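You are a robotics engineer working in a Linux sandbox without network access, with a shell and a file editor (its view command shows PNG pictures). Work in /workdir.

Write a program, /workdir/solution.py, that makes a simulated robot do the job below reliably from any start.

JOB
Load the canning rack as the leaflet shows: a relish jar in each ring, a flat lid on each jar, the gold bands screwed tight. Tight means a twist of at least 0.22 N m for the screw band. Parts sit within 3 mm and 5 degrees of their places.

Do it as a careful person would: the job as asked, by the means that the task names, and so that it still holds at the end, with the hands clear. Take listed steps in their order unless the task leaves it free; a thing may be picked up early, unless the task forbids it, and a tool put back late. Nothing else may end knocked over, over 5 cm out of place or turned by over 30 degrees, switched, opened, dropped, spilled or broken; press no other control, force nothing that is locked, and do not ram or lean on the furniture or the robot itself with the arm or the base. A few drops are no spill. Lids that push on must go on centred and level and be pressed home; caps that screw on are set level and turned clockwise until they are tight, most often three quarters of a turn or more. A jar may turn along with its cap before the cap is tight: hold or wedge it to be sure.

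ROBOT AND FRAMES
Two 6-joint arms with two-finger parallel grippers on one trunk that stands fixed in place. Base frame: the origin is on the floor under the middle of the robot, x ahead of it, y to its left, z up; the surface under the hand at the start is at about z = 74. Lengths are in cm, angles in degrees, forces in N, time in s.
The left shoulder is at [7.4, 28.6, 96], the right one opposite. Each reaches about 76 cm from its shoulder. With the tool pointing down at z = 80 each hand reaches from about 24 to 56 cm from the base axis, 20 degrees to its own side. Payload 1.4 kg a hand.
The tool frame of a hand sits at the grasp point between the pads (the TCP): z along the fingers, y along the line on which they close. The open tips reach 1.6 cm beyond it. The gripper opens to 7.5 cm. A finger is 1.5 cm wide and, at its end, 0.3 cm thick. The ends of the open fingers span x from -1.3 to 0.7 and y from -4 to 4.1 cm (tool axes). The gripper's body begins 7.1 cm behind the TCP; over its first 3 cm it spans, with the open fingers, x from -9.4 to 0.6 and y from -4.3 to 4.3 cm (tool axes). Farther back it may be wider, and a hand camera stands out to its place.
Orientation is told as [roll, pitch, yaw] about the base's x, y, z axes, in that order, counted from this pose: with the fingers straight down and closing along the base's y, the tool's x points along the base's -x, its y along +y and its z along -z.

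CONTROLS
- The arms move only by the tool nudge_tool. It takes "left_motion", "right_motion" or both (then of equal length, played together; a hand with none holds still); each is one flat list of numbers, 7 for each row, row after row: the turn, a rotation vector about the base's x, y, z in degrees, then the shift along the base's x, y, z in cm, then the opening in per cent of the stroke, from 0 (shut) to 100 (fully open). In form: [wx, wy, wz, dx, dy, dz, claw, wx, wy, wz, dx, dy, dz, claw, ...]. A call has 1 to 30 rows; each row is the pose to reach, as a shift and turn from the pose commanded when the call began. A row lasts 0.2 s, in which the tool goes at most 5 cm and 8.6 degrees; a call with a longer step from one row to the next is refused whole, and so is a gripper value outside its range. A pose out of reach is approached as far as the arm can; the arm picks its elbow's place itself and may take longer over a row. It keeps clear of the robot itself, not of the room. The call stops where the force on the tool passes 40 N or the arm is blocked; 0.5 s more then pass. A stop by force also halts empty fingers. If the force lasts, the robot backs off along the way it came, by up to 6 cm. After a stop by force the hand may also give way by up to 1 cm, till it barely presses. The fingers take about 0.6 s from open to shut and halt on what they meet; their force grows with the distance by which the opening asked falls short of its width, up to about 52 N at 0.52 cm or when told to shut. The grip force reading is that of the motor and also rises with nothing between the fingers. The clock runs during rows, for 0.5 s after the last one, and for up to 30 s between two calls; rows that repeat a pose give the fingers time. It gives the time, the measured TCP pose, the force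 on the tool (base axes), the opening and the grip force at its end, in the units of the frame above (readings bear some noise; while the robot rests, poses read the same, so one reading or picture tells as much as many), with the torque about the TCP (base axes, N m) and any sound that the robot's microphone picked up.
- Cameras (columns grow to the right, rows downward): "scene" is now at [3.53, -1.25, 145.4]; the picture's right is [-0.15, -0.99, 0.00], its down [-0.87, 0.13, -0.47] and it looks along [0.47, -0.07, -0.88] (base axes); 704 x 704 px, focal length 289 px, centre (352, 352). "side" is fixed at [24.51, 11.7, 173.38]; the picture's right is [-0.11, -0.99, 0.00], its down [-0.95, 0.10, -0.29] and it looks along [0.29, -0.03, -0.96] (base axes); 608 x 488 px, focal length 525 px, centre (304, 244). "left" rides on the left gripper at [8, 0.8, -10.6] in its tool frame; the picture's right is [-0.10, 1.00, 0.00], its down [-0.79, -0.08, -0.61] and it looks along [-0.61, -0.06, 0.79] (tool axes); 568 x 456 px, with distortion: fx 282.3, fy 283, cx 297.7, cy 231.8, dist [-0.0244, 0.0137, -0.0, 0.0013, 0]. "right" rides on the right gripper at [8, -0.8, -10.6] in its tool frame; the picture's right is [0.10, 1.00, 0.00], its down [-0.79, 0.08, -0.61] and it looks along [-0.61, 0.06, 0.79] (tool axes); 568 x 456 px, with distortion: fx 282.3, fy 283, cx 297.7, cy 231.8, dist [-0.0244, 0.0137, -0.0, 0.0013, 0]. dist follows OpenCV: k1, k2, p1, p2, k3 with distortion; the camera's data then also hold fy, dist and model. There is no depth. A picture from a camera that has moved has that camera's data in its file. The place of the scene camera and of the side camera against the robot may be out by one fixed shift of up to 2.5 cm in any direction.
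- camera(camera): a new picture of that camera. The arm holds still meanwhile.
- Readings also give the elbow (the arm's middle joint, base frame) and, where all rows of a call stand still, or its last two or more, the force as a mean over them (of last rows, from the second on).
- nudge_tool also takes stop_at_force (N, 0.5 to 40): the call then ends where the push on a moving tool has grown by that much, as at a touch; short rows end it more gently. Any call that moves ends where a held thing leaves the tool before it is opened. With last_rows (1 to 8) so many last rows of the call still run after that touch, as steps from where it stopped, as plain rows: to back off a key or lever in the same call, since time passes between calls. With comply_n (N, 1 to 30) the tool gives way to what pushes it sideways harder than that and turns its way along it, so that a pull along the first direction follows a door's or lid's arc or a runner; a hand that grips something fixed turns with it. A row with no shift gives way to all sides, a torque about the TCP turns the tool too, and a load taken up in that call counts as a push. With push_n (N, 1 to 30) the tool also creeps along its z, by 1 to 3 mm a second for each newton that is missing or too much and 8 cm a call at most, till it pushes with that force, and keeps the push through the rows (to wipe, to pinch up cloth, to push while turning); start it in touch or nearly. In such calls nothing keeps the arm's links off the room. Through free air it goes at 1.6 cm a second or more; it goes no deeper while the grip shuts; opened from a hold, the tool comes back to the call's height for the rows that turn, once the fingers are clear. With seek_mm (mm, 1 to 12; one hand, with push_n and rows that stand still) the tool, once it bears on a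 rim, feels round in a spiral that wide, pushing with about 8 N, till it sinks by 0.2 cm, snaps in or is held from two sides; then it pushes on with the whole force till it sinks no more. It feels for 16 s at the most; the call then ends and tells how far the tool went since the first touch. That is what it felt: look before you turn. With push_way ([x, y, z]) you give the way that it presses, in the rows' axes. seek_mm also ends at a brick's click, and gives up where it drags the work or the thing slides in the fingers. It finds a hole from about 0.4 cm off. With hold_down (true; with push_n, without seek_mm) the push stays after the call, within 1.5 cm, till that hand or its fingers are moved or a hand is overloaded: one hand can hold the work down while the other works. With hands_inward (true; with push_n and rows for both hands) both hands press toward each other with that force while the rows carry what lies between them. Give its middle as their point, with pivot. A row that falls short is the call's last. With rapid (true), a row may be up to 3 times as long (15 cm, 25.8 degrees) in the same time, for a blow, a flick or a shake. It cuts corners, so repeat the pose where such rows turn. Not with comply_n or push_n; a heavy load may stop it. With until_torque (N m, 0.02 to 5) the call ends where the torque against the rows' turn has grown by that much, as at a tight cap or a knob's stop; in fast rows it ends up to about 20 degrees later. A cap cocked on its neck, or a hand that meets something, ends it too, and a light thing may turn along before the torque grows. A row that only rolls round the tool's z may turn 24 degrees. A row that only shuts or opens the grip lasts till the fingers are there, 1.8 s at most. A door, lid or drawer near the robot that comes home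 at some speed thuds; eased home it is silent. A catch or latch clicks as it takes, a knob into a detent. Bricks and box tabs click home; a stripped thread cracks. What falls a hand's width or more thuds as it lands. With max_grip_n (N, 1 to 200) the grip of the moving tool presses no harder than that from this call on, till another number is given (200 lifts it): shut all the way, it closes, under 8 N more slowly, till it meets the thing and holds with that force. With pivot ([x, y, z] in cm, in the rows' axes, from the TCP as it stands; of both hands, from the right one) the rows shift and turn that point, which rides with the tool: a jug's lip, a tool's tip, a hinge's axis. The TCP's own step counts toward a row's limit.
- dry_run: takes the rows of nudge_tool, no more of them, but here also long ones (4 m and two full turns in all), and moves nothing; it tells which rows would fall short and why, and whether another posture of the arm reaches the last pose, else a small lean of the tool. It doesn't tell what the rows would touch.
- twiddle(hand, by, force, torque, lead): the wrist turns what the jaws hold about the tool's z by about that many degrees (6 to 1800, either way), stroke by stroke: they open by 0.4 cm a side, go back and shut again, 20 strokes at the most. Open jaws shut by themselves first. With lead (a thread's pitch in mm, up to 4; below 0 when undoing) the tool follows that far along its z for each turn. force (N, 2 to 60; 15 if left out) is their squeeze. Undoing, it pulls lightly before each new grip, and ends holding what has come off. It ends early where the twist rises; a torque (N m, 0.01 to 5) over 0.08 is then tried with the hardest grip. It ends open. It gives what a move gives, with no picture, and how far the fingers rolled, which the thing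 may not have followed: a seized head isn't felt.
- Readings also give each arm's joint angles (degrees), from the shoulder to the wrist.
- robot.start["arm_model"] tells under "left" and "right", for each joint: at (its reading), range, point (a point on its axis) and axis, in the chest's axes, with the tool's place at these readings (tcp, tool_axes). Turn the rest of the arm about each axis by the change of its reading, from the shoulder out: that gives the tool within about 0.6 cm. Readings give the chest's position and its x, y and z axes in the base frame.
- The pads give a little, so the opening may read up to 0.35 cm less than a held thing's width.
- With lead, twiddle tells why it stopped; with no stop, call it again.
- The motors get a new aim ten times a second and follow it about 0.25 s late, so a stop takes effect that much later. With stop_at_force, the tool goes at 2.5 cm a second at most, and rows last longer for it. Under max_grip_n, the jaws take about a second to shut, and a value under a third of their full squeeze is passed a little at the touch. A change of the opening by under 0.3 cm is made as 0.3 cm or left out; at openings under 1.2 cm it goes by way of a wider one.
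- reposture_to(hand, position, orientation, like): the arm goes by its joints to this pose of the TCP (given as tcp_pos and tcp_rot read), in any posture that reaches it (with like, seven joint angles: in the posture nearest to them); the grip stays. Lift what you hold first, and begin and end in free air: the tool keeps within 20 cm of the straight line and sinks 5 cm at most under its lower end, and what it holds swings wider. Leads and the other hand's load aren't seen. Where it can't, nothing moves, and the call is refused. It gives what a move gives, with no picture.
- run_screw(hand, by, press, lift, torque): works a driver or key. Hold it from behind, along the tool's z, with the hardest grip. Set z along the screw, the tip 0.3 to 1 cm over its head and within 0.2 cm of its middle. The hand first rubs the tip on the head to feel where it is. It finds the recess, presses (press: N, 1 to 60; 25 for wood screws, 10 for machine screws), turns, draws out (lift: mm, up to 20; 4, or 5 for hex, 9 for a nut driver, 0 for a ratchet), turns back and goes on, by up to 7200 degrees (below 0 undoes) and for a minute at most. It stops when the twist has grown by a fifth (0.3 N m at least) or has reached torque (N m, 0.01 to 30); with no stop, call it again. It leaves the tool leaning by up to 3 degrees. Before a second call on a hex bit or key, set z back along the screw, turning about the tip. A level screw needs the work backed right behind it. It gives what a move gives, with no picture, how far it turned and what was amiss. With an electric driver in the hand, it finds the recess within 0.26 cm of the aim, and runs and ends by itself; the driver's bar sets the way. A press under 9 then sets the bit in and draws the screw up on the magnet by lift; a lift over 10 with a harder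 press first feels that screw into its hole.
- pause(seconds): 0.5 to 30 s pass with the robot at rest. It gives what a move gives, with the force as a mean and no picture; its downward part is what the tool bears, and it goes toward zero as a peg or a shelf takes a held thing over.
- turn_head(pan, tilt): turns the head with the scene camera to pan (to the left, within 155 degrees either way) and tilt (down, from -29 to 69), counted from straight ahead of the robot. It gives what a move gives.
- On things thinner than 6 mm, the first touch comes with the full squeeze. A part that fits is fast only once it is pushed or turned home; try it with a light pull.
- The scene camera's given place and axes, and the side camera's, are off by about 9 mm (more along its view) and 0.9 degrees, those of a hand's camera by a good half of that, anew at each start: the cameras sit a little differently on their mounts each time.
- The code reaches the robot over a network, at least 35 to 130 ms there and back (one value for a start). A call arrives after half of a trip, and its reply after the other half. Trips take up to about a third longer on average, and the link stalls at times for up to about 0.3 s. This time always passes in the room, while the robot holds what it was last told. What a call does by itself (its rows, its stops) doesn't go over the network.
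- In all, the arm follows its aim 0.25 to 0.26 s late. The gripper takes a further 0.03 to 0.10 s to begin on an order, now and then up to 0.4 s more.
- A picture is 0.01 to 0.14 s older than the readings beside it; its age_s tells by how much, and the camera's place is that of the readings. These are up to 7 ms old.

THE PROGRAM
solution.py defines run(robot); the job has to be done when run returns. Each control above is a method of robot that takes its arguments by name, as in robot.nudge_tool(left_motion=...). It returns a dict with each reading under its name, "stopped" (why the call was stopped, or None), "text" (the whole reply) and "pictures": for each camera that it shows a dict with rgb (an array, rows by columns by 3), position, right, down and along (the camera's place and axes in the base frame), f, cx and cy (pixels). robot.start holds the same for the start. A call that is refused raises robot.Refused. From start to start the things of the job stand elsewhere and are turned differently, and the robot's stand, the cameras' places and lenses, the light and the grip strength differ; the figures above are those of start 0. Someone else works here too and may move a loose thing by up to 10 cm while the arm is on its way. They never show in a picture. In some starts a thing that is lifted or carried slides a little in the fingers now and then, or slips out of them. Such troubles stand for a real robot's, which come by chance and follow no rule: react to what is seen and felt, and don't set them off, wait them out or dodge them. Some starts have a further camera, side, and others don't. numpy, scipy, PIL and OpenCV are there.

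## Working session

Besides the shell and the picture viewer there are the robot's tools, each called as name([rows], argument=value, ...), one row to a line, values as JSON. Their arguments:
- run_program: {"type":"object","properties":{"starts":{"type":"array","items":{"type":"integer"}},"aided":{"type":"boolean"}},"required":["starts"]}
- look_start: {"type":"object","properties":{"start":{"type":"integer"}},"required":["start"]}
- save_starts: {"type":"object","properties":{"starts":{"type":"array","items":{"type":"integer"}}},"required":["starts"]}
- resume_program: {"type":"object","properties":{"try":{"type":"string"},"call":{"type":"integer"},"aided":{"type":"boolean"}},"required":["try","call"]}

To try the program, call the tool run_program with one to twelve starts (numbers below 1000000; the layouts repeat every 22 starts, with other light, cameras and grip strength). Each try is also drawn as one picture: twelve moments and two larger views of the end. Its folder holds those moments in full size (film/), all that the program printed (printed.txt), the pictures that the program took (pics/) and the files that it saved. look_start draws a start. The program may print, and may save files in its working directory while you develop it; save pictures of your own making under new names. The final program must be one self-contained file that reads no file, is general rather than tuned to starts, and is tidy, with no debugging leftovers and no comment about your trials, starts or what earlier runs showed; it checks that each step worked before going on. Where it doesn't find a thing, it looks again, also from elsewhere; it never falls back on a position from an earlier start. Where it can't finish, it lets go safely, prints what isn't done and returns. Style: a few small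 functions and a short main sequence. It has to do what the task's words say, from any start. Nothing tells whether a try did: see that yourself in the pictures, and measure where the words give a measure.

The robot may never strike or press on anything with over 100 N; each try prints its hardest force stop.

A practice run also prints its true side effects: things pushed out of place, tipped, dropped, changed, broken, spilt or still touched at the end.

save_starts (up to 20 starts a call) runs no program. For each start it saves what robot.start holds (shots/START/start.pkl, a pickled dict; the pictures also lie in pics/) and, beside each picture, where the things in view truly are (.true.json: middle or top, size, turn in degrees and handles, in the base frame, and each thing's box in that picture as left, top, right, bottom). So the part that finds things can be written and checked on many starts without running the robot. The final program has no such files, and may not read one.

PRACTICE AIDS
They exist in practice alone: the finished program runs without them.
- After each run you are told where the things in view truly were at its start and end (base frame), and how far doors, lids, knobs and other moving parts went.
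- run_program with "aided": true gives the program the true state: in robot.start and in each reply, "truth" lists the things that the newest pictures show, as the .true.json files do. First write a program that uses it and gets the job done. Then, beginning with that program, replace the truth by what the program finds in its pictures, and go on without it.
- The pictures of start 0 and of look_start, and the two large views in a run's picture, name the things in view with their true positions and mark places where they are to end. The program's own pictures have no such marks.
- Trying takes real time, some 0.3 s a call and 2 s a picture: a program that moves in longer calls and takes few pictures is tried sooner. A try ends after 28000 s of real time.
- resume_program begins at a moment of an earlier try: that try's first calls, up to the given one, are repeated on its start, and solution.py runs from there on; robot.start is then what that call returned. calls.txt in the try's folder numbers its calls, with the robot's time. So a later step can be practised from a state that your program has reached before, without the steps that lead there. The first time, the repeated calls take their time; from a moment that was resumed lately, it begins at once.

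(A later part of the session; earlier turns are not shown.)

```bash
cd /workdir; wc -l src/*.py; cat src/a_core.py src/d_arm.py src/e_bench.py
```

```text
  153 src/a_core.py
  160 src/b_vision.py
  103 src/c_rack.py
  199 src/d_arm.py
  112 src/e_bench.py
  180 src/f_plan.py
  576 src/g_skills.py
 1483 total
import collections
import copy
import functools
import itertools

import cv2
import numpy as np
from scipy.ndimage import distance_transform_edt, map_coordinates
from scipy.optimize import least_squares
from scipy.spatial import cKDTree
from scipy.spatial.transform import Rotation, Slerp

TABLE = 74.0
PLATE, PEG = TABLE + 0.8, TABLE + 2.2
DOT_PITCH = 1.4
JAR_WEIGHT = 2.5
TIGHT = 0.4
RING = np.array([4.78, 4.78, 0])
KINDS = ("jar", "lid", "band")
SIZE = {"rack": (11, 0), "jar": (2.95, 7.8), "lid": (2.55, 0.3), "band": (2.9, 1.4)}
CELLS = np.moveaxis(np.mgrid[0:110, -75:90, TABLE:TABLE + 1][..., 0], 0, -1)
LEDGE = np.array([16.7, 85.4])
PARK = np.array([25.0, 34, 101])
STIFFNESS = np.array([80, 80, 80, 10, 10, 10])
FRICTION = np.array([0.12, 0.32, 0.1, 0.2, 0.2, 0.22])
LIMITS = np.array([165, 78, 76, 110])
UP = np.array([0.0, 0.0, 1.0])
DOWN = np.diag([-1.0, 1.0, -1.0])
SIDE = {"left": 1, "right": -1}
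MOUNT = {"left": ([8.0, 0.79, -10.68], [-28.46, -31.38, 91.76]),
         "right": ([8.0, -0.79, -10.68], [-30.58, -27.72, 81.09])}
APEX = np.array([0.55, 3.9, 1.55])
ERROR_SCALE = np.array([1.5, 2.5, 2.5, 2.5, 2.5, 2.5, 3, 3, 3, 0.8, 0.8, 0.6, 0.6, 0.6, 0.6, 0.6, 0.6])


def rot(vector):
    return Rotation.from_rotvec(vector, degrees=True).as_matrix()


def rotvec(matrix):
    return Rotation.from_matrix(matrix).as_rotvec(degrees=True)


def spin(angle):
    return rot(np.multiply.outer(angle, UP))


def aim(heading, pitch):
    """Tool axes with the jaws closing level and the fingers leaning by pitch toward heading."""
    return spin(heading) @ rot([0, -pitch, 0]) @ DOWN


def heading_of(axes):
    return np.degrees(np.arctan2(-axes[0, 1], axes[1, 1]))


def wrap(angle, period=360):
    return (angle + period / 2) % period - period / 2


def span(a, b):
    """Level distance."""
    return np.linalg.norm((a - b)[..., :2], axis=-1)


def forward(side, joints, error=np.zeros(17)):
    """Tool poses for rows of joint angles; error holds joint offsets, sag, base lean and base shift."""
    a = np.atleast_2d(joints)
    lean = np.radians(np.cumsum(a[:, 1:4], axis=1) - [0, 13.76, 0])
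    levers = np.cumsum((np.sin(lean) * [0.46, 0.44, 0.42])[:, ::-1], axis=1)[:, ::-1]
    a = a + error[:6] + np.pad((levers - [0.7, 0.5, 0.1]) * error[6:9], ((0, 0), (1, 2)))
    axes = rot([error[9], error[10], 0])
    point = np.array([6, 30 * side, 96]) + error[11:14]
    x, y, z = np.eye(3)
    links = ((z, 0, [2, 0, 0]), (y, 0, [0, 0, 26.4]), (y, 90, [24.5, 0, 6]), (y, 90, [0, 0, -7.4]),
             (x, 0, [0, 0, 0]), (z, 0, [-4.4, 0, -16.63]))
    for angle, (axis, zero, link) in zip(a.T, links):
        axes = axes @ rot(np.outer(angle - zero, axis))
        point = point + axes @ link
    return point, axes @ DOWN


def inverse(side, point, axes):
    """Joint angles for tool poses, and how far (cm) the arm is from being fully stretched."""
    wrist = point + axes @ [-4.4, 0, -16.63] - [6, 30 * side, 96]
    swing = np.degrees(np.arctan2(wrist[..., 1], wrist[..., 0]))
    lean, tip, roll = Rotation.from_matrix(spin(-swing) @ axes @ DOWN).as_euler("YXZ").T
    x = np.hypot(wrist[..., 0], wrist[..., 1]) - 2 + 7.4 * np.sin(lean)
    z = wrist[..., 2] + 7.4 * np.cos(lean)
    bend = np.arccos(np.clip((x * x + z * z - 26.4 ** 2 - 25.224 ** 2) / (2 * 26.4 * 25.224), -1, 1))
    shoulder = np.degrees(np.arctan2(x, z) - np.arctan2(25.224 * np.sin(bend), 26.4 + 25.224 * np.cos(bend)))
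    elbow = np.degrees(bend) + 13.76
    joints = [swing, shoulder, elbow, np.degrees(lean) + 180 - shoulder - elbow, np.degrees(tip), np.degrees(roll)]
    return np.stack(joints, axis=-1), 51.624 - np.hypot(x, z)


class View:
    """A picture and the pose of its camera."""

    def __init__(self, picture):
        self.rgb = picture["rgb"].astype(np.float32)
        self.point = np.array(picture["position"], float)
        self.axes = Rotation.from_matrix(np.array([picture[k] for k in ("right", "down", "along")]).T).as_matrix()
        self.lens = np.array([[picture["f"], 0, picture["cx"]], [0, picture.get("fy", picture["f"]), picture["cy"]],
                              [0, 0, 1.0]])
        self.dist = np.array(picture.get("dist", np.zeros(5)), float)

    def logs(self):
        return np.log(cv2.GaussianBlur(self.rgb, (0, 0), 0.7) + 8).transpose(2, 0, 1)

    def marks(self):
        return colour_marks(self.logs)

    def edges(self):
        return edge_marks(self.logs)

    def project(self, points):
        local = (points - self.point) @ self.axes
        xy = local[..., :2] / np.maximum(local[..., 2:], np.linalg.norm(local, axis=-1, keepdims=True) / 8)
        r2 = np.minimum((xy ** 2).sum(-1, keepdims=True), 4)
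        k1, k2, _, p2, _ = self.dist
        xy = xy * (1 + k1 * r2 + k2 * r2 ** 2 + 2 * p2 * xy[..., :1]) + r2 * [p2, 0]
        return xy * np.diag(self.lens)[:2] + self.lens[:2, 2]

    def shows(self, points):
        pixels = self.project(points)
        return ((pixels > 0) & (pixels < self.rgb.shape[1::-1])).all(-1)

    def rays(self, pixels):
        xy = cv2.undistortPoints(np.reshape(pixels, (-1, 1, 2)).astype(float), self.lens, self.dist)[:, 0]
        return np.c_[xy, np.ones(len(xy))] @ self.axes.T

    def on_level(self, pixels, z):
        rays = self.rays(pixels)
        return self.point + rays * (z - self.point[2]) / np.minimum(rays[:, 2:], -1e-3)

    def sample(self, image, points):
        return lookup(image, self.project(points))


def lookup(image, pixels):
    """Image values at rows of pixels; NaN outside the picture."""
    uv = np.clip(pixels, -9, 9999).astype(np.float32).reshape(-1, pixels.shape[-2], 2)
    values = cv2.remap(image, uv[..., 0], uv[..., 1], cv2.INTER_LINEAR, borderValue=(np.nan,) * 4)
    return values.reshape(pixels.shape[:-1] + image.shape[2:])


def circle(count):
    angle = np.linspace(0, 2 * np.pi, count, endpoint=False)
    return np.c_[np.cos(angle), np.sin(angle), np.zeros(count)]


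# ---------------------------------------------------------------- the arms

class Trouble(Exception):
    """A step did not go as planned."""


def chain(corners, gap):
    """Points at most gap apart along a polyline."""
    corners = np.array(corners, float)
    return np.vstack([np.linspace(a, b, int(np.linalg.norm(b - a) / gap) + 1, endpoint=False)
                      for a, b in zip(corners, corners[1:])] + [corners[-1:]])


@functools.lru_cache
def hand_balls(claw):
    """Balls (x, y, z, radius) in the tool's frame that outline the hand."""
    x, z = chain([(0.7, -6.6), (0.65, 1.5), (-0.4, 1.5), (-1.5, 0), (-3, -2), (-4.3, -3.3), (-8.6, -5), (-8.6, -6.6)], 1).T
    inner = np.full_like(x, claw * 0.0375)
    fingers = [np.c_[x, side * y, z, 0 * x] for side in (1, -1) for y in (inner, inner + np.interp(z, [-6, 1.5], [2, 0.3]))]
    body = chain([(x, y, -7.8, 0.7) for x, y in ((-0.1, 3.6), (-8.7, 3.6), (-8.7, -3.6), (-0.1, -3.6), (-0.1, 3.6))], 1.5)
    wrist = chain([(-4.4, 0, -10.5, 3), (-4.4, 0, -16.6, 4), (-4.4, 0, -24, 4)], 3)
    return np.vstack([*fingers, body, wrist, chain([(-1.5, 0, -12.2, 0.9), (7, 0, -11.8, 0.9)], 1.5), [(8.8, 0, -11.7, 1.9)]])


class Arm:
    """One arm, addressed in true poses: its readings are corrected by a model fitted to its camera's views."""

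    def __init__(self, robot, name):
        self.robot, self.name, self.side = robot, name, SIDE[name]
        self.shoulder = np.array([6.0, 30 * self.side, 96])
        self.error, self.mount = np.zeros(17), np.array(MOUNT[name][0])
        self.claw, self.load, self.sightings = 100, None, []
        self.take(robot.start)
        self.begin()

    def begin(self):
        """Starts afresh from where the hand is."""
        self.sent, self.aimed, self.goal = self.read, self.read, self.pose
        self.trim, self.drag, self.press = np.zeros(6), np.zeros(6), 0

    def take(self, reply):
        axes = Rotation.from_euler("xyz", reply[self.name + "_tcp_rot"], degrees=True).as_matrix() @ DOWN
        self.read = np.array(reply[self.name + "_tcp_pos"]), axes
        self.width = reply[self.name + "_grip_width"]
        self.twist = reply[self.name + "_moment"][2]
        self.reply = reply

    @property
    def pose(self):
        return self.to_true(*self.read)

    def bearing(self, point):
        return np.degrees(np.arctan2(point[..., 1] - self.shoulder[1], point[..., 0] - self.shoulder[0]))

    def to_true(self, point, axes):
        joints, _ = inverse(self.side, point, axes)
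        (plain,), (plain_axes,) = forward(self.side, joints)
        (true,), (true_axes,) = forward(self.side, joints, self.error)
        return true + point - plain, true_axes @ plain_axes.T @ axes

    def to_read(self, point, axes):
        read, read_axes = point, axes
        for _ in range(4):
            true, true_axes = self.to_true(read, read_axes)
            read, read_axes = read + point - true, axes @ true_axes.T @ read_axes
        return read, read_axes

    def levers(self, joints):
        """How many metres the tool rises for each radian of each joint."""
        points, _ = forward(self.side, joints + np.vstack([np.zeros(6), np.eye(6) * 0.01]))
        return (points[1:, 2] - points[0, 2]) / 100 / np.radians(0.01)

    def give(self):
        """How many cm the hand yields to one newton from below."""
        return 100 * (self.levers(inverse(self.side, *self.read)[0]) ** 2 / STIFFNESS).sum()

    def lead(self, point, axes):
        """The pose to command so that the soft, rubbing joints get to this read pose and press down as asked."""
        joints, before = inverse(self.side, point, axes)[0], inverse(self.side, *self.aimed)[0]
        self.aimed, self.drag = (point, axes), np.clip(self.drag + (joints - before) / 0.08, -1, 1)
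        bend = FRICTION * self.drag - np.degrees(self.press * self.levers(joints) / STIFFNESS)
        (plain, bent), (plain_axes, bent_axes) = forward(self.side, [joints, joints + bend])
        return point + bent - plain, bent_axes @ plain_axes.T @ axes

    def look(self):
        view = View(self.robot.camera(camera=self.name)["pictures"][self.name])
        axes = view.axes @ rot(MOUNT[self.name][1]).T
        view.read = view.point - axes @ MOUNT[self.name][0], axes
        return self.locate(view)

    def locate(self, view):
        view.tool = point, axes = self.to_true(*view.read)
        view.point = point + axes @ self.mount
        view.axes = axes @ rot(self.error[14:]) @ rot(MOUNT[self.name][1])
        return view

    def find_mount(self, views):
        """Places the camera on the hand from where the open fingertips appear."""
        view = self.locate(views[0])
        rays = view.rays(finger_apexes(np.max([v.rgb[..., 0] for v in views], axis=0))) @ view.tool[1]
        rays /= np.linalg.norm(rays[:, ::2], axis=1, keepdims=True)
        self.mount = APEX * [1, 0, 1] - rays.mean(0) * 2 * APEX[1] / (rays[1, 1] - rays[0, 1])

    def send(self, poses, **options):
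        """Plays read poses as rows."""
        for first in range(0, len(poses), 30):
            point, axes = self.sent
            rows = [[*rotvec(a @ axes.T), *(p - point), self.claw] for p, a in poses[first:first + 30]]
            self.take(self.robot.nudge_tool(**{self.name + "_motion": np.ravel(rows).tolist()}, **options))
            self.sent = poses[first + len(rows) - 1]
            short = "out of reach" in self.reply["text"] and np.linalg.norm(self.read[0] - self.sent[0]) > 2.5
            if self.reply["stopped"] or short:
                self.begin()
                raise Trouble(f"the {self.name} arm stopped: {self.reply['stopped'] or 'out of reach'}")

    def follow(self, path, speed=10, rest=1, press=0):
        """An eased move through true poses at about speed cm/s."""
        self.goal, self.press = path[-1], press - (JAR_WEIGHT if self.load and self.load[0] == "jar" else 0)
        path = [self.aimed] + [(p + self.trim[:3], rot(self.trim[3:]) @ a) for p, a in itertools.starmap(self.to_read, path)]
        points, turns = np.array([p for p, _ in path]), Rotation.from_matrix([a for _, a in path])
        times = np.maximum(np.linalg.norm(np.diff(points, axis=0), axis=1) / speed, (turns[1:] * turns[:-1].inv()).magnitude() / 0.68)
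        times = np.r_[0, np.cumsum(times + 1e-4)]
        steps = np.minimum(np.arange(1, 400) / 3, 1)
        count = np.searchsorted([np.minimum(steps[:n], steps[:n][::-1]).sum() for n in range(400)], times[-1] / 0.2)
        shares = np.cumsum(np.minimum(steps[:count], steps[:count][::-1]))
        moments = np.r_[shares / shares[-1], [1] * rest] * times[-1]
        rows = np.array([np.interp(moments, times, column) for column in points.T]).T
        turns = Slerp(times, turns)(moments).as_matrix()
        outward = (rows - self.shoulder) / np.linalg.norm(rows - self.shoulder, axis=1, keepdims=True)
        rows += outward * np.minimum(inverse(self.side, rows, turns)[1] - 0.25, 0)[:, None]
        self.send([self.lead(*pose) for pose in zip(rows, turns)])

    def move(self, point, axes=None, **options):
        self.follow([(point, self.goal[1] if axes is None else axes)], **options)

    def rise(self, height, **options):
        self.move(self.goal[0] + UP * height, **options)

    def relax(self):
        """Stops pushing toward a goal that the hand has not reached."""
        self.trim = np.zeros(6)
        self.move(*self.pose)

    def hop(self):
        """Goes up in one step, which also frees a hand that has come too near the robot's ledge."""
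        self.send([(self.sent[0] + UP * 4, self.sent[1])] * 3)
        self.aimed, self.goal = self.sent, self.pose

    def jaws(self, claw, force=200):
        self.claw = claw
        self.send([self.sent] * (2 if claw else 5), max_grip_n=force)

    def settle(self, within=0.12):
        """Takes out what friction and load leave between the goal and the readings."""
        target, target_axes = self.to_read(*self.goal)
        for _ in range(3):
            miss = np.r_[target - self.read[0], rotvec(target_axes @ self.read[1].T)]
            if np.linalg.norm(miss[:3] * [1, 1, 0.6]) < within and np.linalg.norm(miss[3:]) < 10 * within:
                break
            step = 0.7 * miss
            self.trim += step
            if np.linalg.norm(self.trim[:3]) > 2.5:
                raise Trouble(f"something holds the {self.name} hand back")
            self.send([self.lead(self.aimed[0] + step[:3], rot(step[3:]) @ self.aimed[1])] * 2)

    def reaches(self, points, axes):
        """How many cm the arm has to spare at these poses, also from the robot's ledge and the other, parked, hand."""
        joints, _ = inverse(self.side, points, axes)
        plain, plain_axes = forward(self.side, joints)
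        true, true_axes = forward(self.side, joints, self.error)
        points, axes, balls = points + plain - true, plain_axes @ true_axes.transpose(0, 2, 1) @ axes, hand_balls(90)
        joints, slack = inverse(self.side, points, axes)
        ledge = ((points[:, None] + balls[:, :3] @ axes.transpose(0, 2, 1))[..., ::2] - LEDGE).max(2) - balls[:, 3]
        other = span(points - 10 * axes[..., 2], PARK * [1, -self.side, 1]) - 17
        return np.min([slack - 0.3, (LIMITS - abs(joints[:, 2:])).min(1) / 4, 1.5 * ledge.min(1), other], axis=0)


def calibrate(arms, centre):
    """Fits the errors of the arms to their sightings of the rack; returns its centre, its turn and each misfit."""
    def misfits(values):
        rows = []
        for arm, error in zip(arms, values[3:].reshape(-1, 17) * ERROR_SCALE):
            reads, read_axes, places, frames = map(np.array, zip(*arm.sightings))
            points, axes = forward(arm.side, inverse(arm.side, reads, read_axes)[0], error)
            racks = axes @ rot(error[14:]) @ rot(MOUNT[arm.name][1]) @ frames.transpose(0, 2, 1)
            middles = points + axes @ arm.mount - np.einsum("nij,nj->ni", racks, places)
            turns = rotvec(spin(-values[2]) @ racks)
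            rows.append(np.c_[(middles - [*values[:2], PLATE]) / 0.08, turns / 0.2])
        return np.vstack(rows)

    _, axes, _, frame = arms[0].sightings[0]
    start = np.r_[centre[:2], heading_of(axes @ rot(MOUNT[arms[0].name][1]) @ frame.T), np.zeros(17 * len(arms))]
    values = least_squares(lambda v: np.r_[misfits(v).ravel(), v[3:]], start, loss="soft_l1", f_scale=2).x
    for arm, error in zip(arms, values[3:].reshape(-1, 17) * ERROR_SCALE):
        arm.error = error
        arm.goal = arm.to_true(*arm.aimed)
    return np.array([*values[:2], PLATE]), values[2], np.linalg.norm(misfits(values), axis=1)


# ---------------------------------------------------------------- what stands where

def depth_in_hull(points):
    """For each cell of the table, how far it lies inside the hull of the points; below zero outside."""
    hull = np.zeros(CELLS.shape[:2], np.uint8)
    cv2.fillConvexPoly(hull, cv2.convexHull(np.round(points - CELLS[0, 0])[:, 1::-1].astype(np.int32)), 1)
    return distance_transform_edt(hull) - distance_transform_edt(hull == 0)


class Bench:
    """The rack, how far each ring has got (0 empty to 4 tight), the loose parts and the room for the hands."""

    def __init__(self, view, centre, yaw=0.0):
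        self.centre, self.yaw, self.home = centre, yaw, (centre, yaw)
        self.held, self.focus = [0, 0, 0, 0], None
        self.loose = {kind: [] for kind in KINDS}
        self.pegs, self.ghosts, self.seen = [], [], list(centre + circle(12) * 9)
        self.wood, self.paper, self.standing = read_table(view, centre)
        self.map_room()

    def ring(self, index):
        return self.centre + spin(self.yaw + 90 * index) @ RING

    def handle(self, end):
        return self.centre + spin(self.yaw + end) @ [11.25, 0, 0]

    def moved(self, centre, yaw):
        other = copy.copy(self)
        other.centre, other.yaw = centre, yaw
        return other

    def about(self):
        return sum(self.loose.values(), self.pegs)

    def wanted(self, kind):
        return sum(stage <= KINDS.index(kind) for stage in self.held)

    def sight(self, view):
        """Takes the rack's pose from a hand's picture, if that shows enough of the plate."""
        seen = sight_rack(view, self.centre, self.yaw)
        if seen:
            frame = view.axes @ seen[1].T
            self.centre, self.yaw = view.point - frame @ seen[0], heading_of(frame)
        return seen

    def map_room(self):
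        """For each cell, how much free table lies round it, and how much room a hand has above it."""
        self.seen += self.about()
        wood, robot = list(CELLS[self.wood]), [(x, y, 0) for x in (0, 32) for y in (42, -42)]
        self.table = np.minimum(depth_in_hull(self.seen + wood), distance_transform_edt(~self.paper) - 20 * self.paper)
        self.room = np.minimum(np.maximum(depth_in_hull(wood + robot) - 1.2, 5.3 + depth_in_hull(self.seen + robot)),
                               distance_transform_edt(~self.standing))

    def posts(self, skip=None):
        """Upright cylinders (x, y, radius, top) around all that stands about, but for the part at skip."""
        parts = [(*foot[:2], SIZE[kind][0], foot[2] + SIZE[kind][1]) for kind in KINDS for foot in self.loose[kind]]
        parts += [(*self.ring(i)[:2], 2.95, PLATE + 7.7 + 0.15 * stage) for i, stage in enumerate(self.held) if stage]
        parts = [part for part in parts if skip is None or np.hypot(*(skip[:2] - part[:2])) > 2]
        handles = [self.handle(end) + spin(self.yaw) @ (0, y, 0) for end in (0, 180) for y in (-1.8, -0.6, 0.6, 1.8)]
        return np.array(parts + [(*self.centre[:2], 11, PLATE + 0.2)]
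                        + [(*self.ring(i)[:2], 3.5, PLATE + 2.9) for i in range(4)]
                        + [(*point[:2], 0.7, PLATE + 4.5) for point in handles]
                        + [(*peg[:2], *size) for peg in self.pegs + self.loose["lid"] if peg[2] > PEG - 1
                           for size in ((5, TABLE + 1.3), (1.5, PEG))])

    def gaps(self, points, axes, balls, skip=None):
        """For each pose and ball: its distance beside and above each post, and its distance to the room's bounds."""
        centres = points[:, None] + balls[:, :3] @ np.swapaxes(axes, -1, -2)
        x, y, radius, top = self.posts(skip).T
        beside = np.hypot(centres[..., :1] - x, centres[..., 1:2] - y) - radius
        room = map_coordinates(self.room, np.moveaxis(centres - CELLS[0, 0], -1, 0)[:2], order=1)
        return beside, centres[..., 2:] - top, np.minimum(room, np.where(balls[:, 3], centres[..., 2] - TABLE, 9))

    def clearance(self, points, axes, claw, skip=None):
        """How far the hand stays from everything at each pose."""
        balls = hand_balls(claw)
        beside, above, room = self.gaps(points, axes, balls, skip)
        gap = np.where((beside > 0) & (above > 0), np.hypot(beside, above), np.maximum(beside, above)).min(-1)
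        return (np.minimum(gap, room) - balls[:, 3]).min(1)

    def nearest_free(self, arm, point, axes):
        """The place nearest to point, on its level, that the hand can take with these axes."""
        points = grid(point, 36, 1.5)
        points = points[arm.reaches(points, np.broadcast_to(axes, (len(points), 3, 3))) > 1.5]
        for place in points[np.argsort(np.linalg.norm(points - point, axis=1))]:
            if self.clearance(place[None], axes, 100)[0] > 1.2:
                return place
        raise Trouble("no room for the hand")


def travel(arm, bench, point, axes, **options):
    """Takes the hand to a pose: up, across no higher than needed to clear everything, and down."""
    start, start_axes = arm.goal
    headings = [arm.bearing(p) + wrap(heading_of(a @ DOWN) - arm.bearing(p)) for p, a in (arm.goal, (point, axes))]
    shares = np.linspace(0, 1, int(max(np.linalg.norm(point - start) / 1.5, abs(headings[1] - headings[0]) / 8)) + 2)
    leans = Rotation.from_matrix([spin(-headings[0]) @ start_axes, spin(-headings[1]) @ axes])
    turns = spin(np.interp(shares, [0, 1], headings)) @ Slerp([0, 1], leans)(shares).as_matrix()
    points = start + np.outer(shares, point - start)
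    balls = hand_balls(arm.claw or 80)
    if arm.load:
        kind, foot, plan = arm.load
        balls = np.vstack([balls, np.c_[foot + circle(12) * SIZE[kind][0] @ aim(0, plan.pitch), np.zeros(12)]])
    beside, above, _ = bench.gaps(points, turns, balls)
    ledge = (points[:, None] + balls[:, :3] @ turns.transpose(0, 2, 1))[..., ::2] - LEDGE
    beside, above = np.dstack([beside, ledge[..., 0]]), np.dstack([above, ledge[..., 1]])
    lifts = np.where(beside < balls[:, 3:] + 1.5, balls[:, 3:] + 2.2 - above, 0).max((1, 2))
    apart = np.maximum(abs(np.subtract.outer(*[np.arange(len(shares))] * 2)) - 1, 0)
    points[:, 2] = np.maximum(points[:, 2], np.where(lifts > 0, points[:, 2] + lifts - 1.5 * apart, 0).max(1))
    arm.trim = np.zeros(6)
    arm.follow([*zip(points, turns), (point, axes)], **{"speed": 10 if arm.load else 18, **options})
```

```bash
cd /workdir; cat src/f_plan.py
```

```text
# ---------------------------------------------------------------- choosing grips

Grip = collections.namedtuple("Grip", "pad height claw force width")
Plan = collections.namedtuple("Plan", "cost arm grip pitch heading")
BODY = Grip((-0.2, 0, 0.7), 4.7, 100, 200, 5.82)
NECK = Grip((-0.2, 0, 1.3), 7.15, 96, 200, 5.3)
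LID = Grip((0.25, 0, 1.25), 0.15, 84, 16, 5.05)
RIM = Grip((0.1, 0, 1.0), 0.1, 100, 5, 5.25)
BAND = Grip((0.2, 0, 1.1), 0.8, 94, 36, 5.7)
HOLD = Grip((-0.38, 0, 1.58), 4.55, 94, 200, 5.82)
TURN = Grip((-0.38, 0, 1.75), 1.1, 92, 200, 5.7)
HANDLE = Grip((-0.6, 0, -0.2), 4.3, 45, 200, 0.3)
GRIPS = {"jar": (BODY, NECK), "lid": (LID,), "band": (BAND,)}
SEAT = {"jar": 0, "lid": 7.65, "band": 6.7}
PITCHES = np.array([0, 4, 8, 14, 20, 25, 30, 35, 40, 45, 49, 53, 58, 63, 68, 72, 75])
SWINGS = np.arange(-100, 101, 10)
FACING_PITCHES = ((63, 50), (61, 53), (65, 48))
STAND_OFF = 4.5


def hand_at(foot, grip, axes):
    return foot + UP * grip.height - axes @ grip.pad


def hidden(camera, foot):
    """Whether the robot's ledge hides a part from a camera."""
    share = (LEDGE[0] - camera[..., 0]) / np.maximum(foot[0] - 2.5 - camera[..., 0], 0.1)
    return (share > 0) & (camera[..., 2] + share * (foot[2] - camera[..., 2]) < LEDGE[1])


def efforts(arm, bench, foot, grip, headings, pitch, drop=0):
    """For each heading, how awkward it is to hold a part there; infinite where the hand cannot."""
    axes = aim(headings, pitch)
    points = hand_at(foot, grip, axes)
    before = points - axes[..., 2] * STAND_OFF
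    spare = np.min([arm.reaches(stop, axes) for stop in (points, before, points + UP * drop)], axis=0)
    gap = np.zeros(len(points))
    if spare.max() > 0:
        gaps = [bench.clearance(stop[spare > 0], axes[spare > 0], grip.claw, foot) for stop in (points, before)]
        gap[spare > 0] = np.minimum(*gaps)
    cost = 0.012 * abs(wrap(headings - arm.bearing(foot))) + 0.05 * abs(pitch - 20) + 2 * hidden(before + axes @ arm.mount, foot)
    return np.where(gap > 0.3, cost + 5 * np.maximum(1.5 - gap, 0) + 0.7 * np.maximum(2.5 - spare, 0), np.inf)


def ways_to_hold(arms, bench, foot, grips):
    """The easiest heading for each arm, grip and pitch that can hold a part at foot."""
    plans = {}
    for arm, grip, pitch in itertools.product(arms, grips, PITCHES):
        costs = efforts(arm, bench, foot, grip, arm.bearing(foot) + SWINGS, pitch) + 4 * (grip is NECK)
        if np.isfinite(costs.min()):
            plans[arm, grip, pitch] = Plan(costs.min(), arm, grip, pitch, arm.bearing(foot) + SWINGS[np.argmin(costs)])
    return plans


def stroke(arm, bench, foot, pitch):
    """The headings, clockwise, of the longest stroke by which this arm can turn about the top of a jar."""
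    headings = arm.bearing(foot) + np.arange(90, -91, -5)
    costs = efforts(arm, bench, foot, BAND, headings, pitch)
    runs = [[heading for heading, _ in run] for good, run in
            itertools.groupby(zip(headings, costs), lambda pair: np.isfinite(pair[1])) if good]
    return max(runs, key=len, default=[])


def hover(kind, pitch):
    """How high a part is held over its place for the camera to see both."""
    return 5 if kind == "jar" else np.interp(pitch, [0, 20, 35], [11, 7, 5])


def ways_to_seat(arms, bench, kind, ring):
    """For each arm and pitch, how to bring a part to a ring; lids and bands come at the start of a stroke."""
    foot, grip, plans = bench.ring(ring) + UP * SEAT[kind], GRIPS[kind][0], {}
    for arm, pitch in itertools.product(arms, PITCHES[PITCHES <= 45]):
        headings = arm.bearing(foot) + SWINGS if kind == "jar" else np.array(stroke(arm, bench, foot, pitch))
        if len(headings) > 6:
            costs = efforts(arm, bench, foot, grip, headings, pitch, hover(kind, pitch))
            costs += 0 if kind == "jar" else 500 / (headings - headings[-1] + 1)
            if np.isfinite(costs.min()):
                plans[arm, grip, pitch] = Plan(costs.min(), arm, grip, pitch, headings[np.argmin(costs)])
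    return plans


def cheapest(plans):
    return min(plans, key=lambda plan: plan.cost, default=Plan(np.inf, *[None] * 4))


def easiest_pair(picks, seats):
    """The cost, pick and seating of the easiest way that keeps one grip for both."""
    pairs = [(picks[key].cost + seats[key].cost, picks[key], seats[key]) for key in picks if key in seats]
    return min(pairs, key=lambda pair: pair[0], default=(np.inf, cheapest(picks.values()), None))


def next_move(arms, bench, kind):
    """A loose part, how to pick it up and the ring it is for, hardest ring first."""
    picks = [ways_to_hold(arms, bench, foot, GRIPS[kind]) for foot in bench.loose[kind]]
    seats = {ring: ways_to_seat(arms, bench, kind, ring) for ring in range(4) if bench.held[ring] == KINDS.index(kind)}
    for ring in sorted(seats, key=lambda ring: -cheapest(seats[ring].values()).cost):
        pairs = [easiest_pair(plans, seats[ring]) for plans in picks]
        index = np.argmin([pair[0] for pair in pairs])
        if pairs[index][2]:
            return index, pairs[index][1], ring
    index = np.argmin([cheapest(plans.values()).cost for plans in picks])
    if not picks[index]:
        raise Trouble(f"no hand can get at a {kind}")
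    return index, cheapest(picks[index].values()), ring


def plan_for(arm, bench, kind, foot, ring):
    """How this arm picks a part up and seats it; no seating if the part has to be brought nearer first."""
    picks = ways_to_hold([arm], bench, foot, GRIPS[kind])
    if not picks:
        raise Trouble(f"the {arm.name} hand cannot get at the {kind}")
    return easiest_pair(picks, ways_to_seat([arm], bench, kind, ring))[1:]


def free_spot(bench, kind, pick):
    """A clear place on the table, within easy reach, where the hand can set down what it holds, and its heading."""
    spots = CELLS[::3, ::3][bench.table[::3, ::3] > 6]
    posts = bench.posts()
    spots = spots[(span(spots[:, None], posts[:, :3]) - posts[:, 2]).min(1) > SIZE[kind][0] + 1.5]
    spots = spots[span(spots, pick.arm.goal[0]) < 30]
    ways = []
    for spot in spots:
        headings = pick.arm.bearing(spot) + SWINGS[5:-5]
        costs = efforts(pick.arm, bench, spot, pick.grip, headings, pick.pitch)
        away = abs(span(spot, pick.arm.shoulder) - 52) + 0.3 * span(spot, pick.arm.goal[0])
        ways.append((costs.min() + 0.3 * away, spot, headings[np.argmin(costs)]))
    cost, spot, heading = min(ways, key=lambda way: way[0], default=(np.inf, None, None))
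    if np.isinf(cost):
        raise Trouble(f"no free place for the {kind}")
    return spot, heading


def way_to_tighten(arms, bench, ring):
    """How one hand can hold a jar while the other, facing it, turns the band: a plan for each."""
    foot, ways = bench.ring(ring), []
    for (holder, turner), (low, high) in itertools.product((arms, arms[::-1]), FACING_PITCHES):
        headings = -90 * holder.side + np.arange(-72, 73, 6)
        costs = efforts(holder, bench, foot, HOLD, headings, low) + np.max(
            [efforts(turner, bench, foot + UP * SEAT["band"], TURN, headings + 180 + turn, high) for turn in (6, -6)], 0)
        best = np.argmin(costs)
        ways.append((Plan(costs[best], holder, HOLD, low, headings[best]), Plan(0, turner, TURN, high, headings[best] + 180)))
    return min(ways, key=lambda way: way[0].cost)


def place_to_tighten(arms, bench, ring):
    """The nearest pose of the rack at which both hands get at this ring with ease."""
    spots = CELLS[::2, ::2][(bench.table[::2, ::2] > 11) | (span(CELLS[::2, ::2], bench.centre) < 1.5)]
    spots = [spot + UP * (PLATE - TABLE) for spot in spots if all(span(spot, part) > 16.5 for part in bench.about())]
    moves = itertools.product(spots, range(-165, 181, 15))
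    for spot, turn in sorted(moves, key=lambda move: span(move[0], bench.centre) + 0.1 * abs(move[1])):
        moved = bench.moved(spot, bench.yaw + turn)
        near, far = sorted(span(moved.ring(ring), arm.shoulder) for arm in arms)
        if near + far < 117 and far < 68 and way_to_tighten(arms, moved, ring)[0].cost < 9.5:
            return spot, moved.yaw
    raise Trouble("no place where both hands reach the jar")


def route_to(bench, centre, yaw):
    """The bench at each step of sliding the rack to a pose, round what stands about."""
    turn = wrap(yaw - bench.yaw)
    shares = np.linspace(0, 1, int(max(span(centre, bench.centre) / 2, abs(turn) / 8)) + 2)
    points = bench.centre + np.outer(shares, centre - bench.centre) * [1, 1, 0]
    for part in bench.about() * 8:
        points[1:-1] += (points[1:-1] - part) * [1, 1, 0] * np.maximum(17 / span(points[1:-1], part) - 1, 0)[:, None]
    return [bench.moved(point, bench.yaw + share * turn) for point, share in zip(points, shares)]


def way_to_slide(arms, route):
    """The grip on a handle that takes the rack farthest along a route: its plan, the handle and the stretch done."""
    ways = []
    for arm, end, facing, pitch in itertools.product(arms, (0, 180), (90, 270), (0, 10, 20, 33)):
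        costs = [efforts(arm, stop, stop.handle(end), HANDLE, np.array([stop.yaw + end + facing]), pitch)[0] for stop in route]
        steps = np.argmax(np.r_[np.isinf(costs), True])
        if steps > 1:
            ways.append((Plan(max(costs[:steps]) - 10 * steps, arm, HANDLE, pitch, route[0].yaw + end + facing), end, route[:steps]))
    if not ways:
        raise Trouble("no hand can slide the rack")
    return min(ways, key=lambda way: way[0].cost)
```

```bash
cd /workdir; sed -n 1,330p src/g_skills.py
```

```text
# ---------------------------------------------------------------- looking about

FIELD = grid(np.array([45.0, 10, 0]), 70, 0.45)


class Head:
    """The scene camera; its place is put right once the rack's is known."""

    def __init__(self, robot):
        self.robot, self.error = robot, np.zeros(3)

    def look(self):
        view = View(self.robot.camera(camera="scene")["pictures"]["scene"])
        view.point = view.point + self.error
        return view

    def find_rack(self):
        for pan, tilt in ((0, 60), (25, 55), (-25, 55), (0, 45)):
            self.robot.turn_head(pan=pan, tilt=tilt)
            view = self.look()
            for centre in spot(view, "rack", FIELD[::3] + UP * PLATE, 1):
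                return view, centre
        raise Trouble("the rack is not to be seen")


def park(arm, bench, aside=False):
    point, axes = (PARK - [0, 19, 0], aim(-90 * arm.side, 10)) if aside else (PARK, aim(0, 10))
    if span(arm.goal[0], point * [1, arm.side, 1]) > 3:
        travel(arm, bench, point * [1, arm.side, 1], axes, rest=2)
        if np.linalg.norm(arm.pose[0] - arm.goal[0]) > 0.9:
            arm.begin()


def look_down(arm, bench, point, heading, pitch=20, height=19):
    """A picture of a point from a hand above it; from the side, if the point lies close to the robot's ledge."""
    heading = np.copysign(85, arm.bearing(point)) if point[0] < 29 and abs(heading) < 70 else heading
    axes = aim(heading, pitch)
    camera = point + spin(heading) @ [-height * np.tan(np.radians(pitch + 14)), 0, height]
    travel(arm, bench, bench.nearest_free(arm, camera - axes @ arm.mount, axes), axes, rest=3)
    return arm.look()


def learn_arms(arms, bench):
    """Lets each hand view the rack from several sides and fits the arms to that; returns the rack's pose."""
    views = []
    for arm in arms:
        own, arm.sightings = [], []
        for swing, pitch, height in ((55, 15, 21), (0, 5, 25), (0, 35, 17), (-55, 15, 21), (-65, 45, 15)):
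            own.append(look_down(arm, bench, bench.centre, arm.bearing(bench.centre) + swing * arm.side, pitch, height))
            seen = bench.sight(own[-1])
            if seen:
                arm.sightings.append((*own[-1].read, *seen))
                views.append((own[-1], seen))
        park(arm, bench)
        arm.find_mount(own)
    if min(len(arm.sightings) for arm in arms) < 3:
        raise Trouble("the hands do not see the rack")
    centre, yaw, misfits = calibrate(arms, bench.centre)
    if misfits.max() > 8:
        raise Trouble("the rack has moved")
    for view, seen in views:
        view.point, view.axes = centre + spin(yaw) @ seen[0], spin(yaw) @ seen[1]
    return centre, max((yaw, yaw + 90), key=lambda turn: sum(handle_marks(view, centre, turn) for view, _ in views))


def note_parts(view, bench, cells):
    """Brings the list of loose parts up to date from a picture; returns those that it shows."""
    free = map_coordinates(bench.table, (cells - CELLS[0, 0]).T[:2], order=0) > -8
    for peg in bench.pegs:
        free |= span(cells, peg) < 13.5
    cells = cells[free & (span(cells, bench.centre) > 11)] * [1, 1, 0]
    for ring in np.flatnonzero(bench.held):
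        blank(view, bench.ring(ring), 3.5, 8.5)
    found = {}
    for kind, levels in (("band", [TABLE]), ("jar", [TABLE]), ("lid", [PEG, TABLE])):
        if kind == "lid":
            blank(view, bench.centre, 11, 0)
        found[kind] = spot(view, kind, np.vstack([cells + UP * level for level in levels]), bench.wanted(kind))
        unseen = [foot for foot in bench.loose[kind] if all(span(foot, other) > 4.5 for other in found[kind])]
        bench.loose[kind] = (found[kind] + sorted(unseen, key=view.shows))[:bench.wanted(kind)]
    bench.map_room()
    return found


def survey(head, arms, bench, kind):
    """Looks for the loose parts from the head, then with a hand out of its view, then from the hands."""
    for aside in (None, *arms):
        for arm in arms:
            park(arm, bench, arm is aside)
        note_parts(head.look(), bench, FIELD[np.all([span(FIELD, ghost) > 3 for ghost in bench.ghosts + [FIELD[0]]], axis=0)])
        if len(bench.loose[kind]) == bench.wanted(kind):
            break
    points = sorted(CELLS[::15, ::15][bench.table[::15, ::15] > 2], key=lambda point: span(point, bench.centre))
    for point in bench.pegs[:kind == "lid"] + points[:12]:
        if not bench.loose[kind]:
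            arm, other = sorted(arms, key=lambda arm: span(point, arm.shoulder))
            park(other, bench)
            note_parts(look_down(arm, bench, point, arm.bearing(point), 15, 24), bench, grid(point, 20, 0.3))
    if not bench.loose[kind]:
        bench.ghosts = []
        raise Trouble(f"no loose {kind} is to be seen")


def refit(view, kind, guess, radius, doubt=0.25):
    foot, score = fit(view, kind, guess, radius, doubt)
    if score < SHARP[kind]:
        raise Trouble(f"the {kind} is not where it should be")
    return foot


def refit_level(view, kind, guess, radius):
    """The same for a part whose height is known."""
    return np.r_[refit(view, kind, guess, radius, 0.06)[:2], guess[2]]


def seat_on_jar(view, kind, guess):
    """Where a lid or band belongs, judged by the body of its jar if that shows well enough."""
    foot, score = fit(view, "body", guess - UP * SEAT[kind], 0.8, 0.2)
    return foot + UP * SEAT[kind] if score > 0.33 else guess


# ---------------------------------------------------------------- picking up and putting down

def stand_off(plan, foot):
    axes = aim(plan.heading, plan.pitch)
    return hand_at(foot, plan.grip, axes) - axes[:, 2] * STAND_OFF, axes


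def approach(plan, foot):
    """From standing off, moves the open jaws round a part."""
    axes = aim(plan.heading, plan.pitch)
    plan.arm.follow([stand_off(plan, foot), (hand_at(foot, plan.grip, axes), axes)], speed=4, rest=2)
    plan.arm.settle()


def grasp(plan, foot):
    approach(plan, foot)
    shut(plan.arm, plan.grip)


def shut(arm, grip):
    arm.jaws(0, grip.force)
    if abs(arm.width - grip.width) > 0.4:
        raise Trouble(f"the {arm.name} hand has no proper hold (width {arm.width} cm)")


def let_go(arm, claw):
    arm.jaws(claw)
    arm.load = None
    arm.move(arm.goal[0] - arm.goal[1][:, 2] * STAND_OFF, speed=6, rest=3)


def find_again(bench, kind, foot, plan):
    """Looks at a loose part from close by; returns where it stands now, or None if it has gone."""
    arm = plan.arm
    arm.jaws(plan.grip.claw)
    found = note_parts(look_down(arm, bench, foot, plan.heading), bench, grid(foot, 16, 0.3))[kind]
    bench.loose[kind] = [other for other in bench.loose[kind] if other is not foot]
    for other in found:
        if span(other, foot) < 4.5:
            return other
    bench.ghosts.append(foot)


def pick_up(bench, kind, foot, plan):
    arm = plan.arm
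    travel(arm, bench, *stand_off(plan, foot), rest=2)
    arm.settle(0.25)
    bench.loose[kind] = [other for other in bench.loose[kind] if other is not foot]
    view = arm.look()
    foot = foot if hidden(view.point, foot) else refit(view, kind, foot, 1.5)
    grasp(plan, foot)
    arm.load = kind, (foot - arm.pose[0]) @ arm.pose[1] * [1, 0, 1], plan
    point, axes = arm.goal
    if kind == "lid" and foot[2] > PEG - 0.6:
        bench.pegs.append(foot)
    point = point + UP * 1.5 - axes[:, 2] * [1, 1, 0] * (kind == "jar")
    arm.follow([(point, axes), (np.maximum(point, [LEDGE[0] + 6, -np.inf, 0]), axes)], speed=5)


def lag(arm):
    return arm.pose[0][2] - arm.goal[0][2]


def set_down(arm, bench):
    """Stands what the hand holds on a free part of the table, feeling for it, since the load may have slid."""
    kind, held, plan = arm.load
    foot, heading = free_spot(bench, kind, plan)
    axes, gap = aim(heading, plan.pitch), 1.4 + SIZE[kind][1] / 3
    travel(arm, bench, foot + UP * gap - axes @ held, axes, rest=2)
    free = lag(arm)
    for _ in np.arange(0, gap + 1, 0.6):
        arm.rise(-0.6, speed=3, rest=2)
        if lag(arm) > free + 0.5:
            break
    let_go(arm, plan.grip.claw)
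    bench.loose[kind].append(foot)


def find_load(arm, view):
    """Notes where the load sits in the hand, for it may have slid down between the fingers."""
    kind, held, plan = arm.load
    point, axes = view.tool
    guesses = point + axes @ held - np.outer(np.arange(0, SIZE[kind][1] / 3, 0.4), UP)
    guess, _ = max((fit(view, kind, guess, 0.6, 0.2) for guess in guesses), key=lambda found: found[1])
    arm.load = kind, (refit(view, kind, guess, 0.4) - point) @ axes, plan


def bring_over(arm, bench, ring, plan):
    """Holds the load over its ring and looks at both; returns where the load's foot is to go."""
    (kind, held, _), axes = arm.load, aim(plan.heading, plan.pitch)
    travel(arm, bench, bench.ring(ring) + UP * (SEAT[kind] + hover(kind, plan.pitch)) - axes @ held, axes, rest=2)
    arm.settle(0.25)
    view, before = arm.look(), bench.ring(ring)
    find_load(arm, view)
    if not bench.sight(view) and kind == "jar" or span(bench.ring(ring), before) > 2.5:
        raise Trouble("the rack is not where it should be")
    foot = bench.ring(ring)
    if kind != "jar":
        under = KINDS[KINDS.index(kind) - 1]
        foot[:2] = refit_level(view, under, foot + UP * SEAT[under], 1.5)[:2]
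    if kind == "band" and uncovered(view, foot + UP * SEAT["lid"]):
        raise Trouble("the jar has no lid")
    return foot + UP * SEAT[kind]


def lower(arm, foot, gap):
    """Lowers the load till it is exactly over foot, with a gap left."""
    point, axes = foot - arm.goal[1] @ arm.load[1], arm.goal[1]
    corner = max(gap, min(arm.goal[0][2] - point[2], 4))
    arm.follow([(point + UP * corner, axes), (point + UP * gap, axes)], speed=5, rest=2)
    arm.settle()


def line_up(arm, guess, gap):
    """Brings a lid or band close over its jar and lines the two up by sight; returns where its foot is to go."""
    (kind, held, plan), foot = arm.load, guess
    for within in (0.12, 0.15, 0.18, 0.2, 0.2):
        lower(arm, foot, gap)
        view = arm.look()
        point, axes = view.tool
        load, foot = refit(view, kind, point + axes @ held, 0.6), seat_on_jar(view, kind, np.r_[foot[:2], guess[2]])
        arm.load = kind, (load - point) @ axes, plan
        if span(foot, load) < within and load[2] - foot[2] < gap + 0.2:
            break
    return foot


def seat_jar(arm, bench, ring, plan):
    for _ in range(3):
        lower(arm, bring_over(arm, bench, ring, plan), 3.7)
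        arm.rise(-3.8, speed=3, rest=2)
        if lag(arm) < 0.8:
            return let_go(arm, BODY.claw)
    raise Trouble("the jar does not go into its ring")


def swing(arm, foot, grip, pitch, start, end, **options):
    """Turns the hand about the upright axis through foot."""
    headings = np.linspace(start, end, int(abs(end - start) / 6) + 2)
    arm.follow([(hand_at(foot, grip, axes), axes) for axes in aim(headings, pitch)], **options)


def seat_lid(arm, bench, ring, plan):
    """Lets the lid go just above its jar, where the fingertips stay clear of the rim."""
    foot = line_up(arm, bring_over(arm, bench, ring, plan), 0.65)
    let_go(arm, BAND.claw)
    centre_lid(bench, foot, plan)


def centre_lid(bench, foot, plan):
    """While the lid lies off centre, nudges it home by shutting the jaws lightly on the neck of its jar."""
    arm = plan.arm
    headings = np.array(stroke(arm, bench, foot, plan.pitch) or [plan.heading])
    for within in (0.22, 0.25, 0.25, 0.3, 0.35, 0.35):
        view = arm.look()
        foot = seat_on_jar(view, "lid", foot)
        offset = (refit(view, "lid", foot, 1.8) - foot) * [1, 1, 0]
        if np.linalg.norm(offset) < within and not uncovered(view, foot):
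            return
        plan = plan._replace(grip=RIM, heading=headings[np.argmax(abs(aim(headings, 0)[..., 1] @ offset))])
        arm.jaws(RIM.claw)
        travel(arm, bench, *stand_off(plan, foot + offset / 2))
        approach(plan, foot + offset / 2)
        arm.move(arm.goal[0] - offset / 2, speed=1)
        shut(arm, RIM)
        let_go(arm, BAND.claw)
    raise Trouble("the lid does not lie on its jar")


def feel_round(arm, radius, press):
    """Takes the hand round a small level circle and back, pressing down."""
    point, axes = arm.goal
    steps = [*circle(12), circle(12)[0], 0]
    arm.follow([(point + step * radius, axes) for step in steps], speed=1, rest=2, press=press)


def start_band(arm, guess):
    """Rests the band on the lid and feels round in widening circles till it drops over the neck; returns its seat."""
    for _ in range(4):
        foot = line_up(arm, guess, 1.75)
        arm.move(foot + UP * 1.25 - arm.goal[1] @ arm.load[1], speed=1.5)
        for radius in (0.06, 0.18, 0.3, 0.42, 0.54):
            feel_round(arm, radius, 0.95 / arm.give())
            if lag(arm) < -0.45:
                return foot
        guess = foot + UP * lag(arm)
    raise Trouble("the band does not go over the neck of its jar")


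def seat_band(arm, bench, ring, plan):
    """Sets the band on its jar and runs it down the thread, stroke by stroke."""
    start, end = plan.heading, stroke(arm, bench, bench.ring(ring) + UP * SEAT["band"], plan.pitch)[-1]
    foot = start_band(arm, bring_over(arm, bench, ring, plan))
    grip, arm.load = BAND._replace(pad=arm.load[1], height=0), None
    for turned in np.arange(0, 600, start - end):
        level = foot + UP * max(0.5 - turned / 900, 0)
        if turned:
            arm.jaws(BAND.claw)
            grip = BAND
            swing(arm, level, grip, plan.pitch, end, start, speed=15)
            arm.settle(0.15)
            shut(arm, grip)
        arm.move(hand_at(level, grip, arm.goal[1]), speed=2, press=5)
        swing(arm, level, grip, plan.pitch, start, end, speed=15, press=5)
        arm.move(arm.goal[0])
    let_go(arm, BAND.claw)
    refit(arm.look(), "band", foot, 0.8)
```

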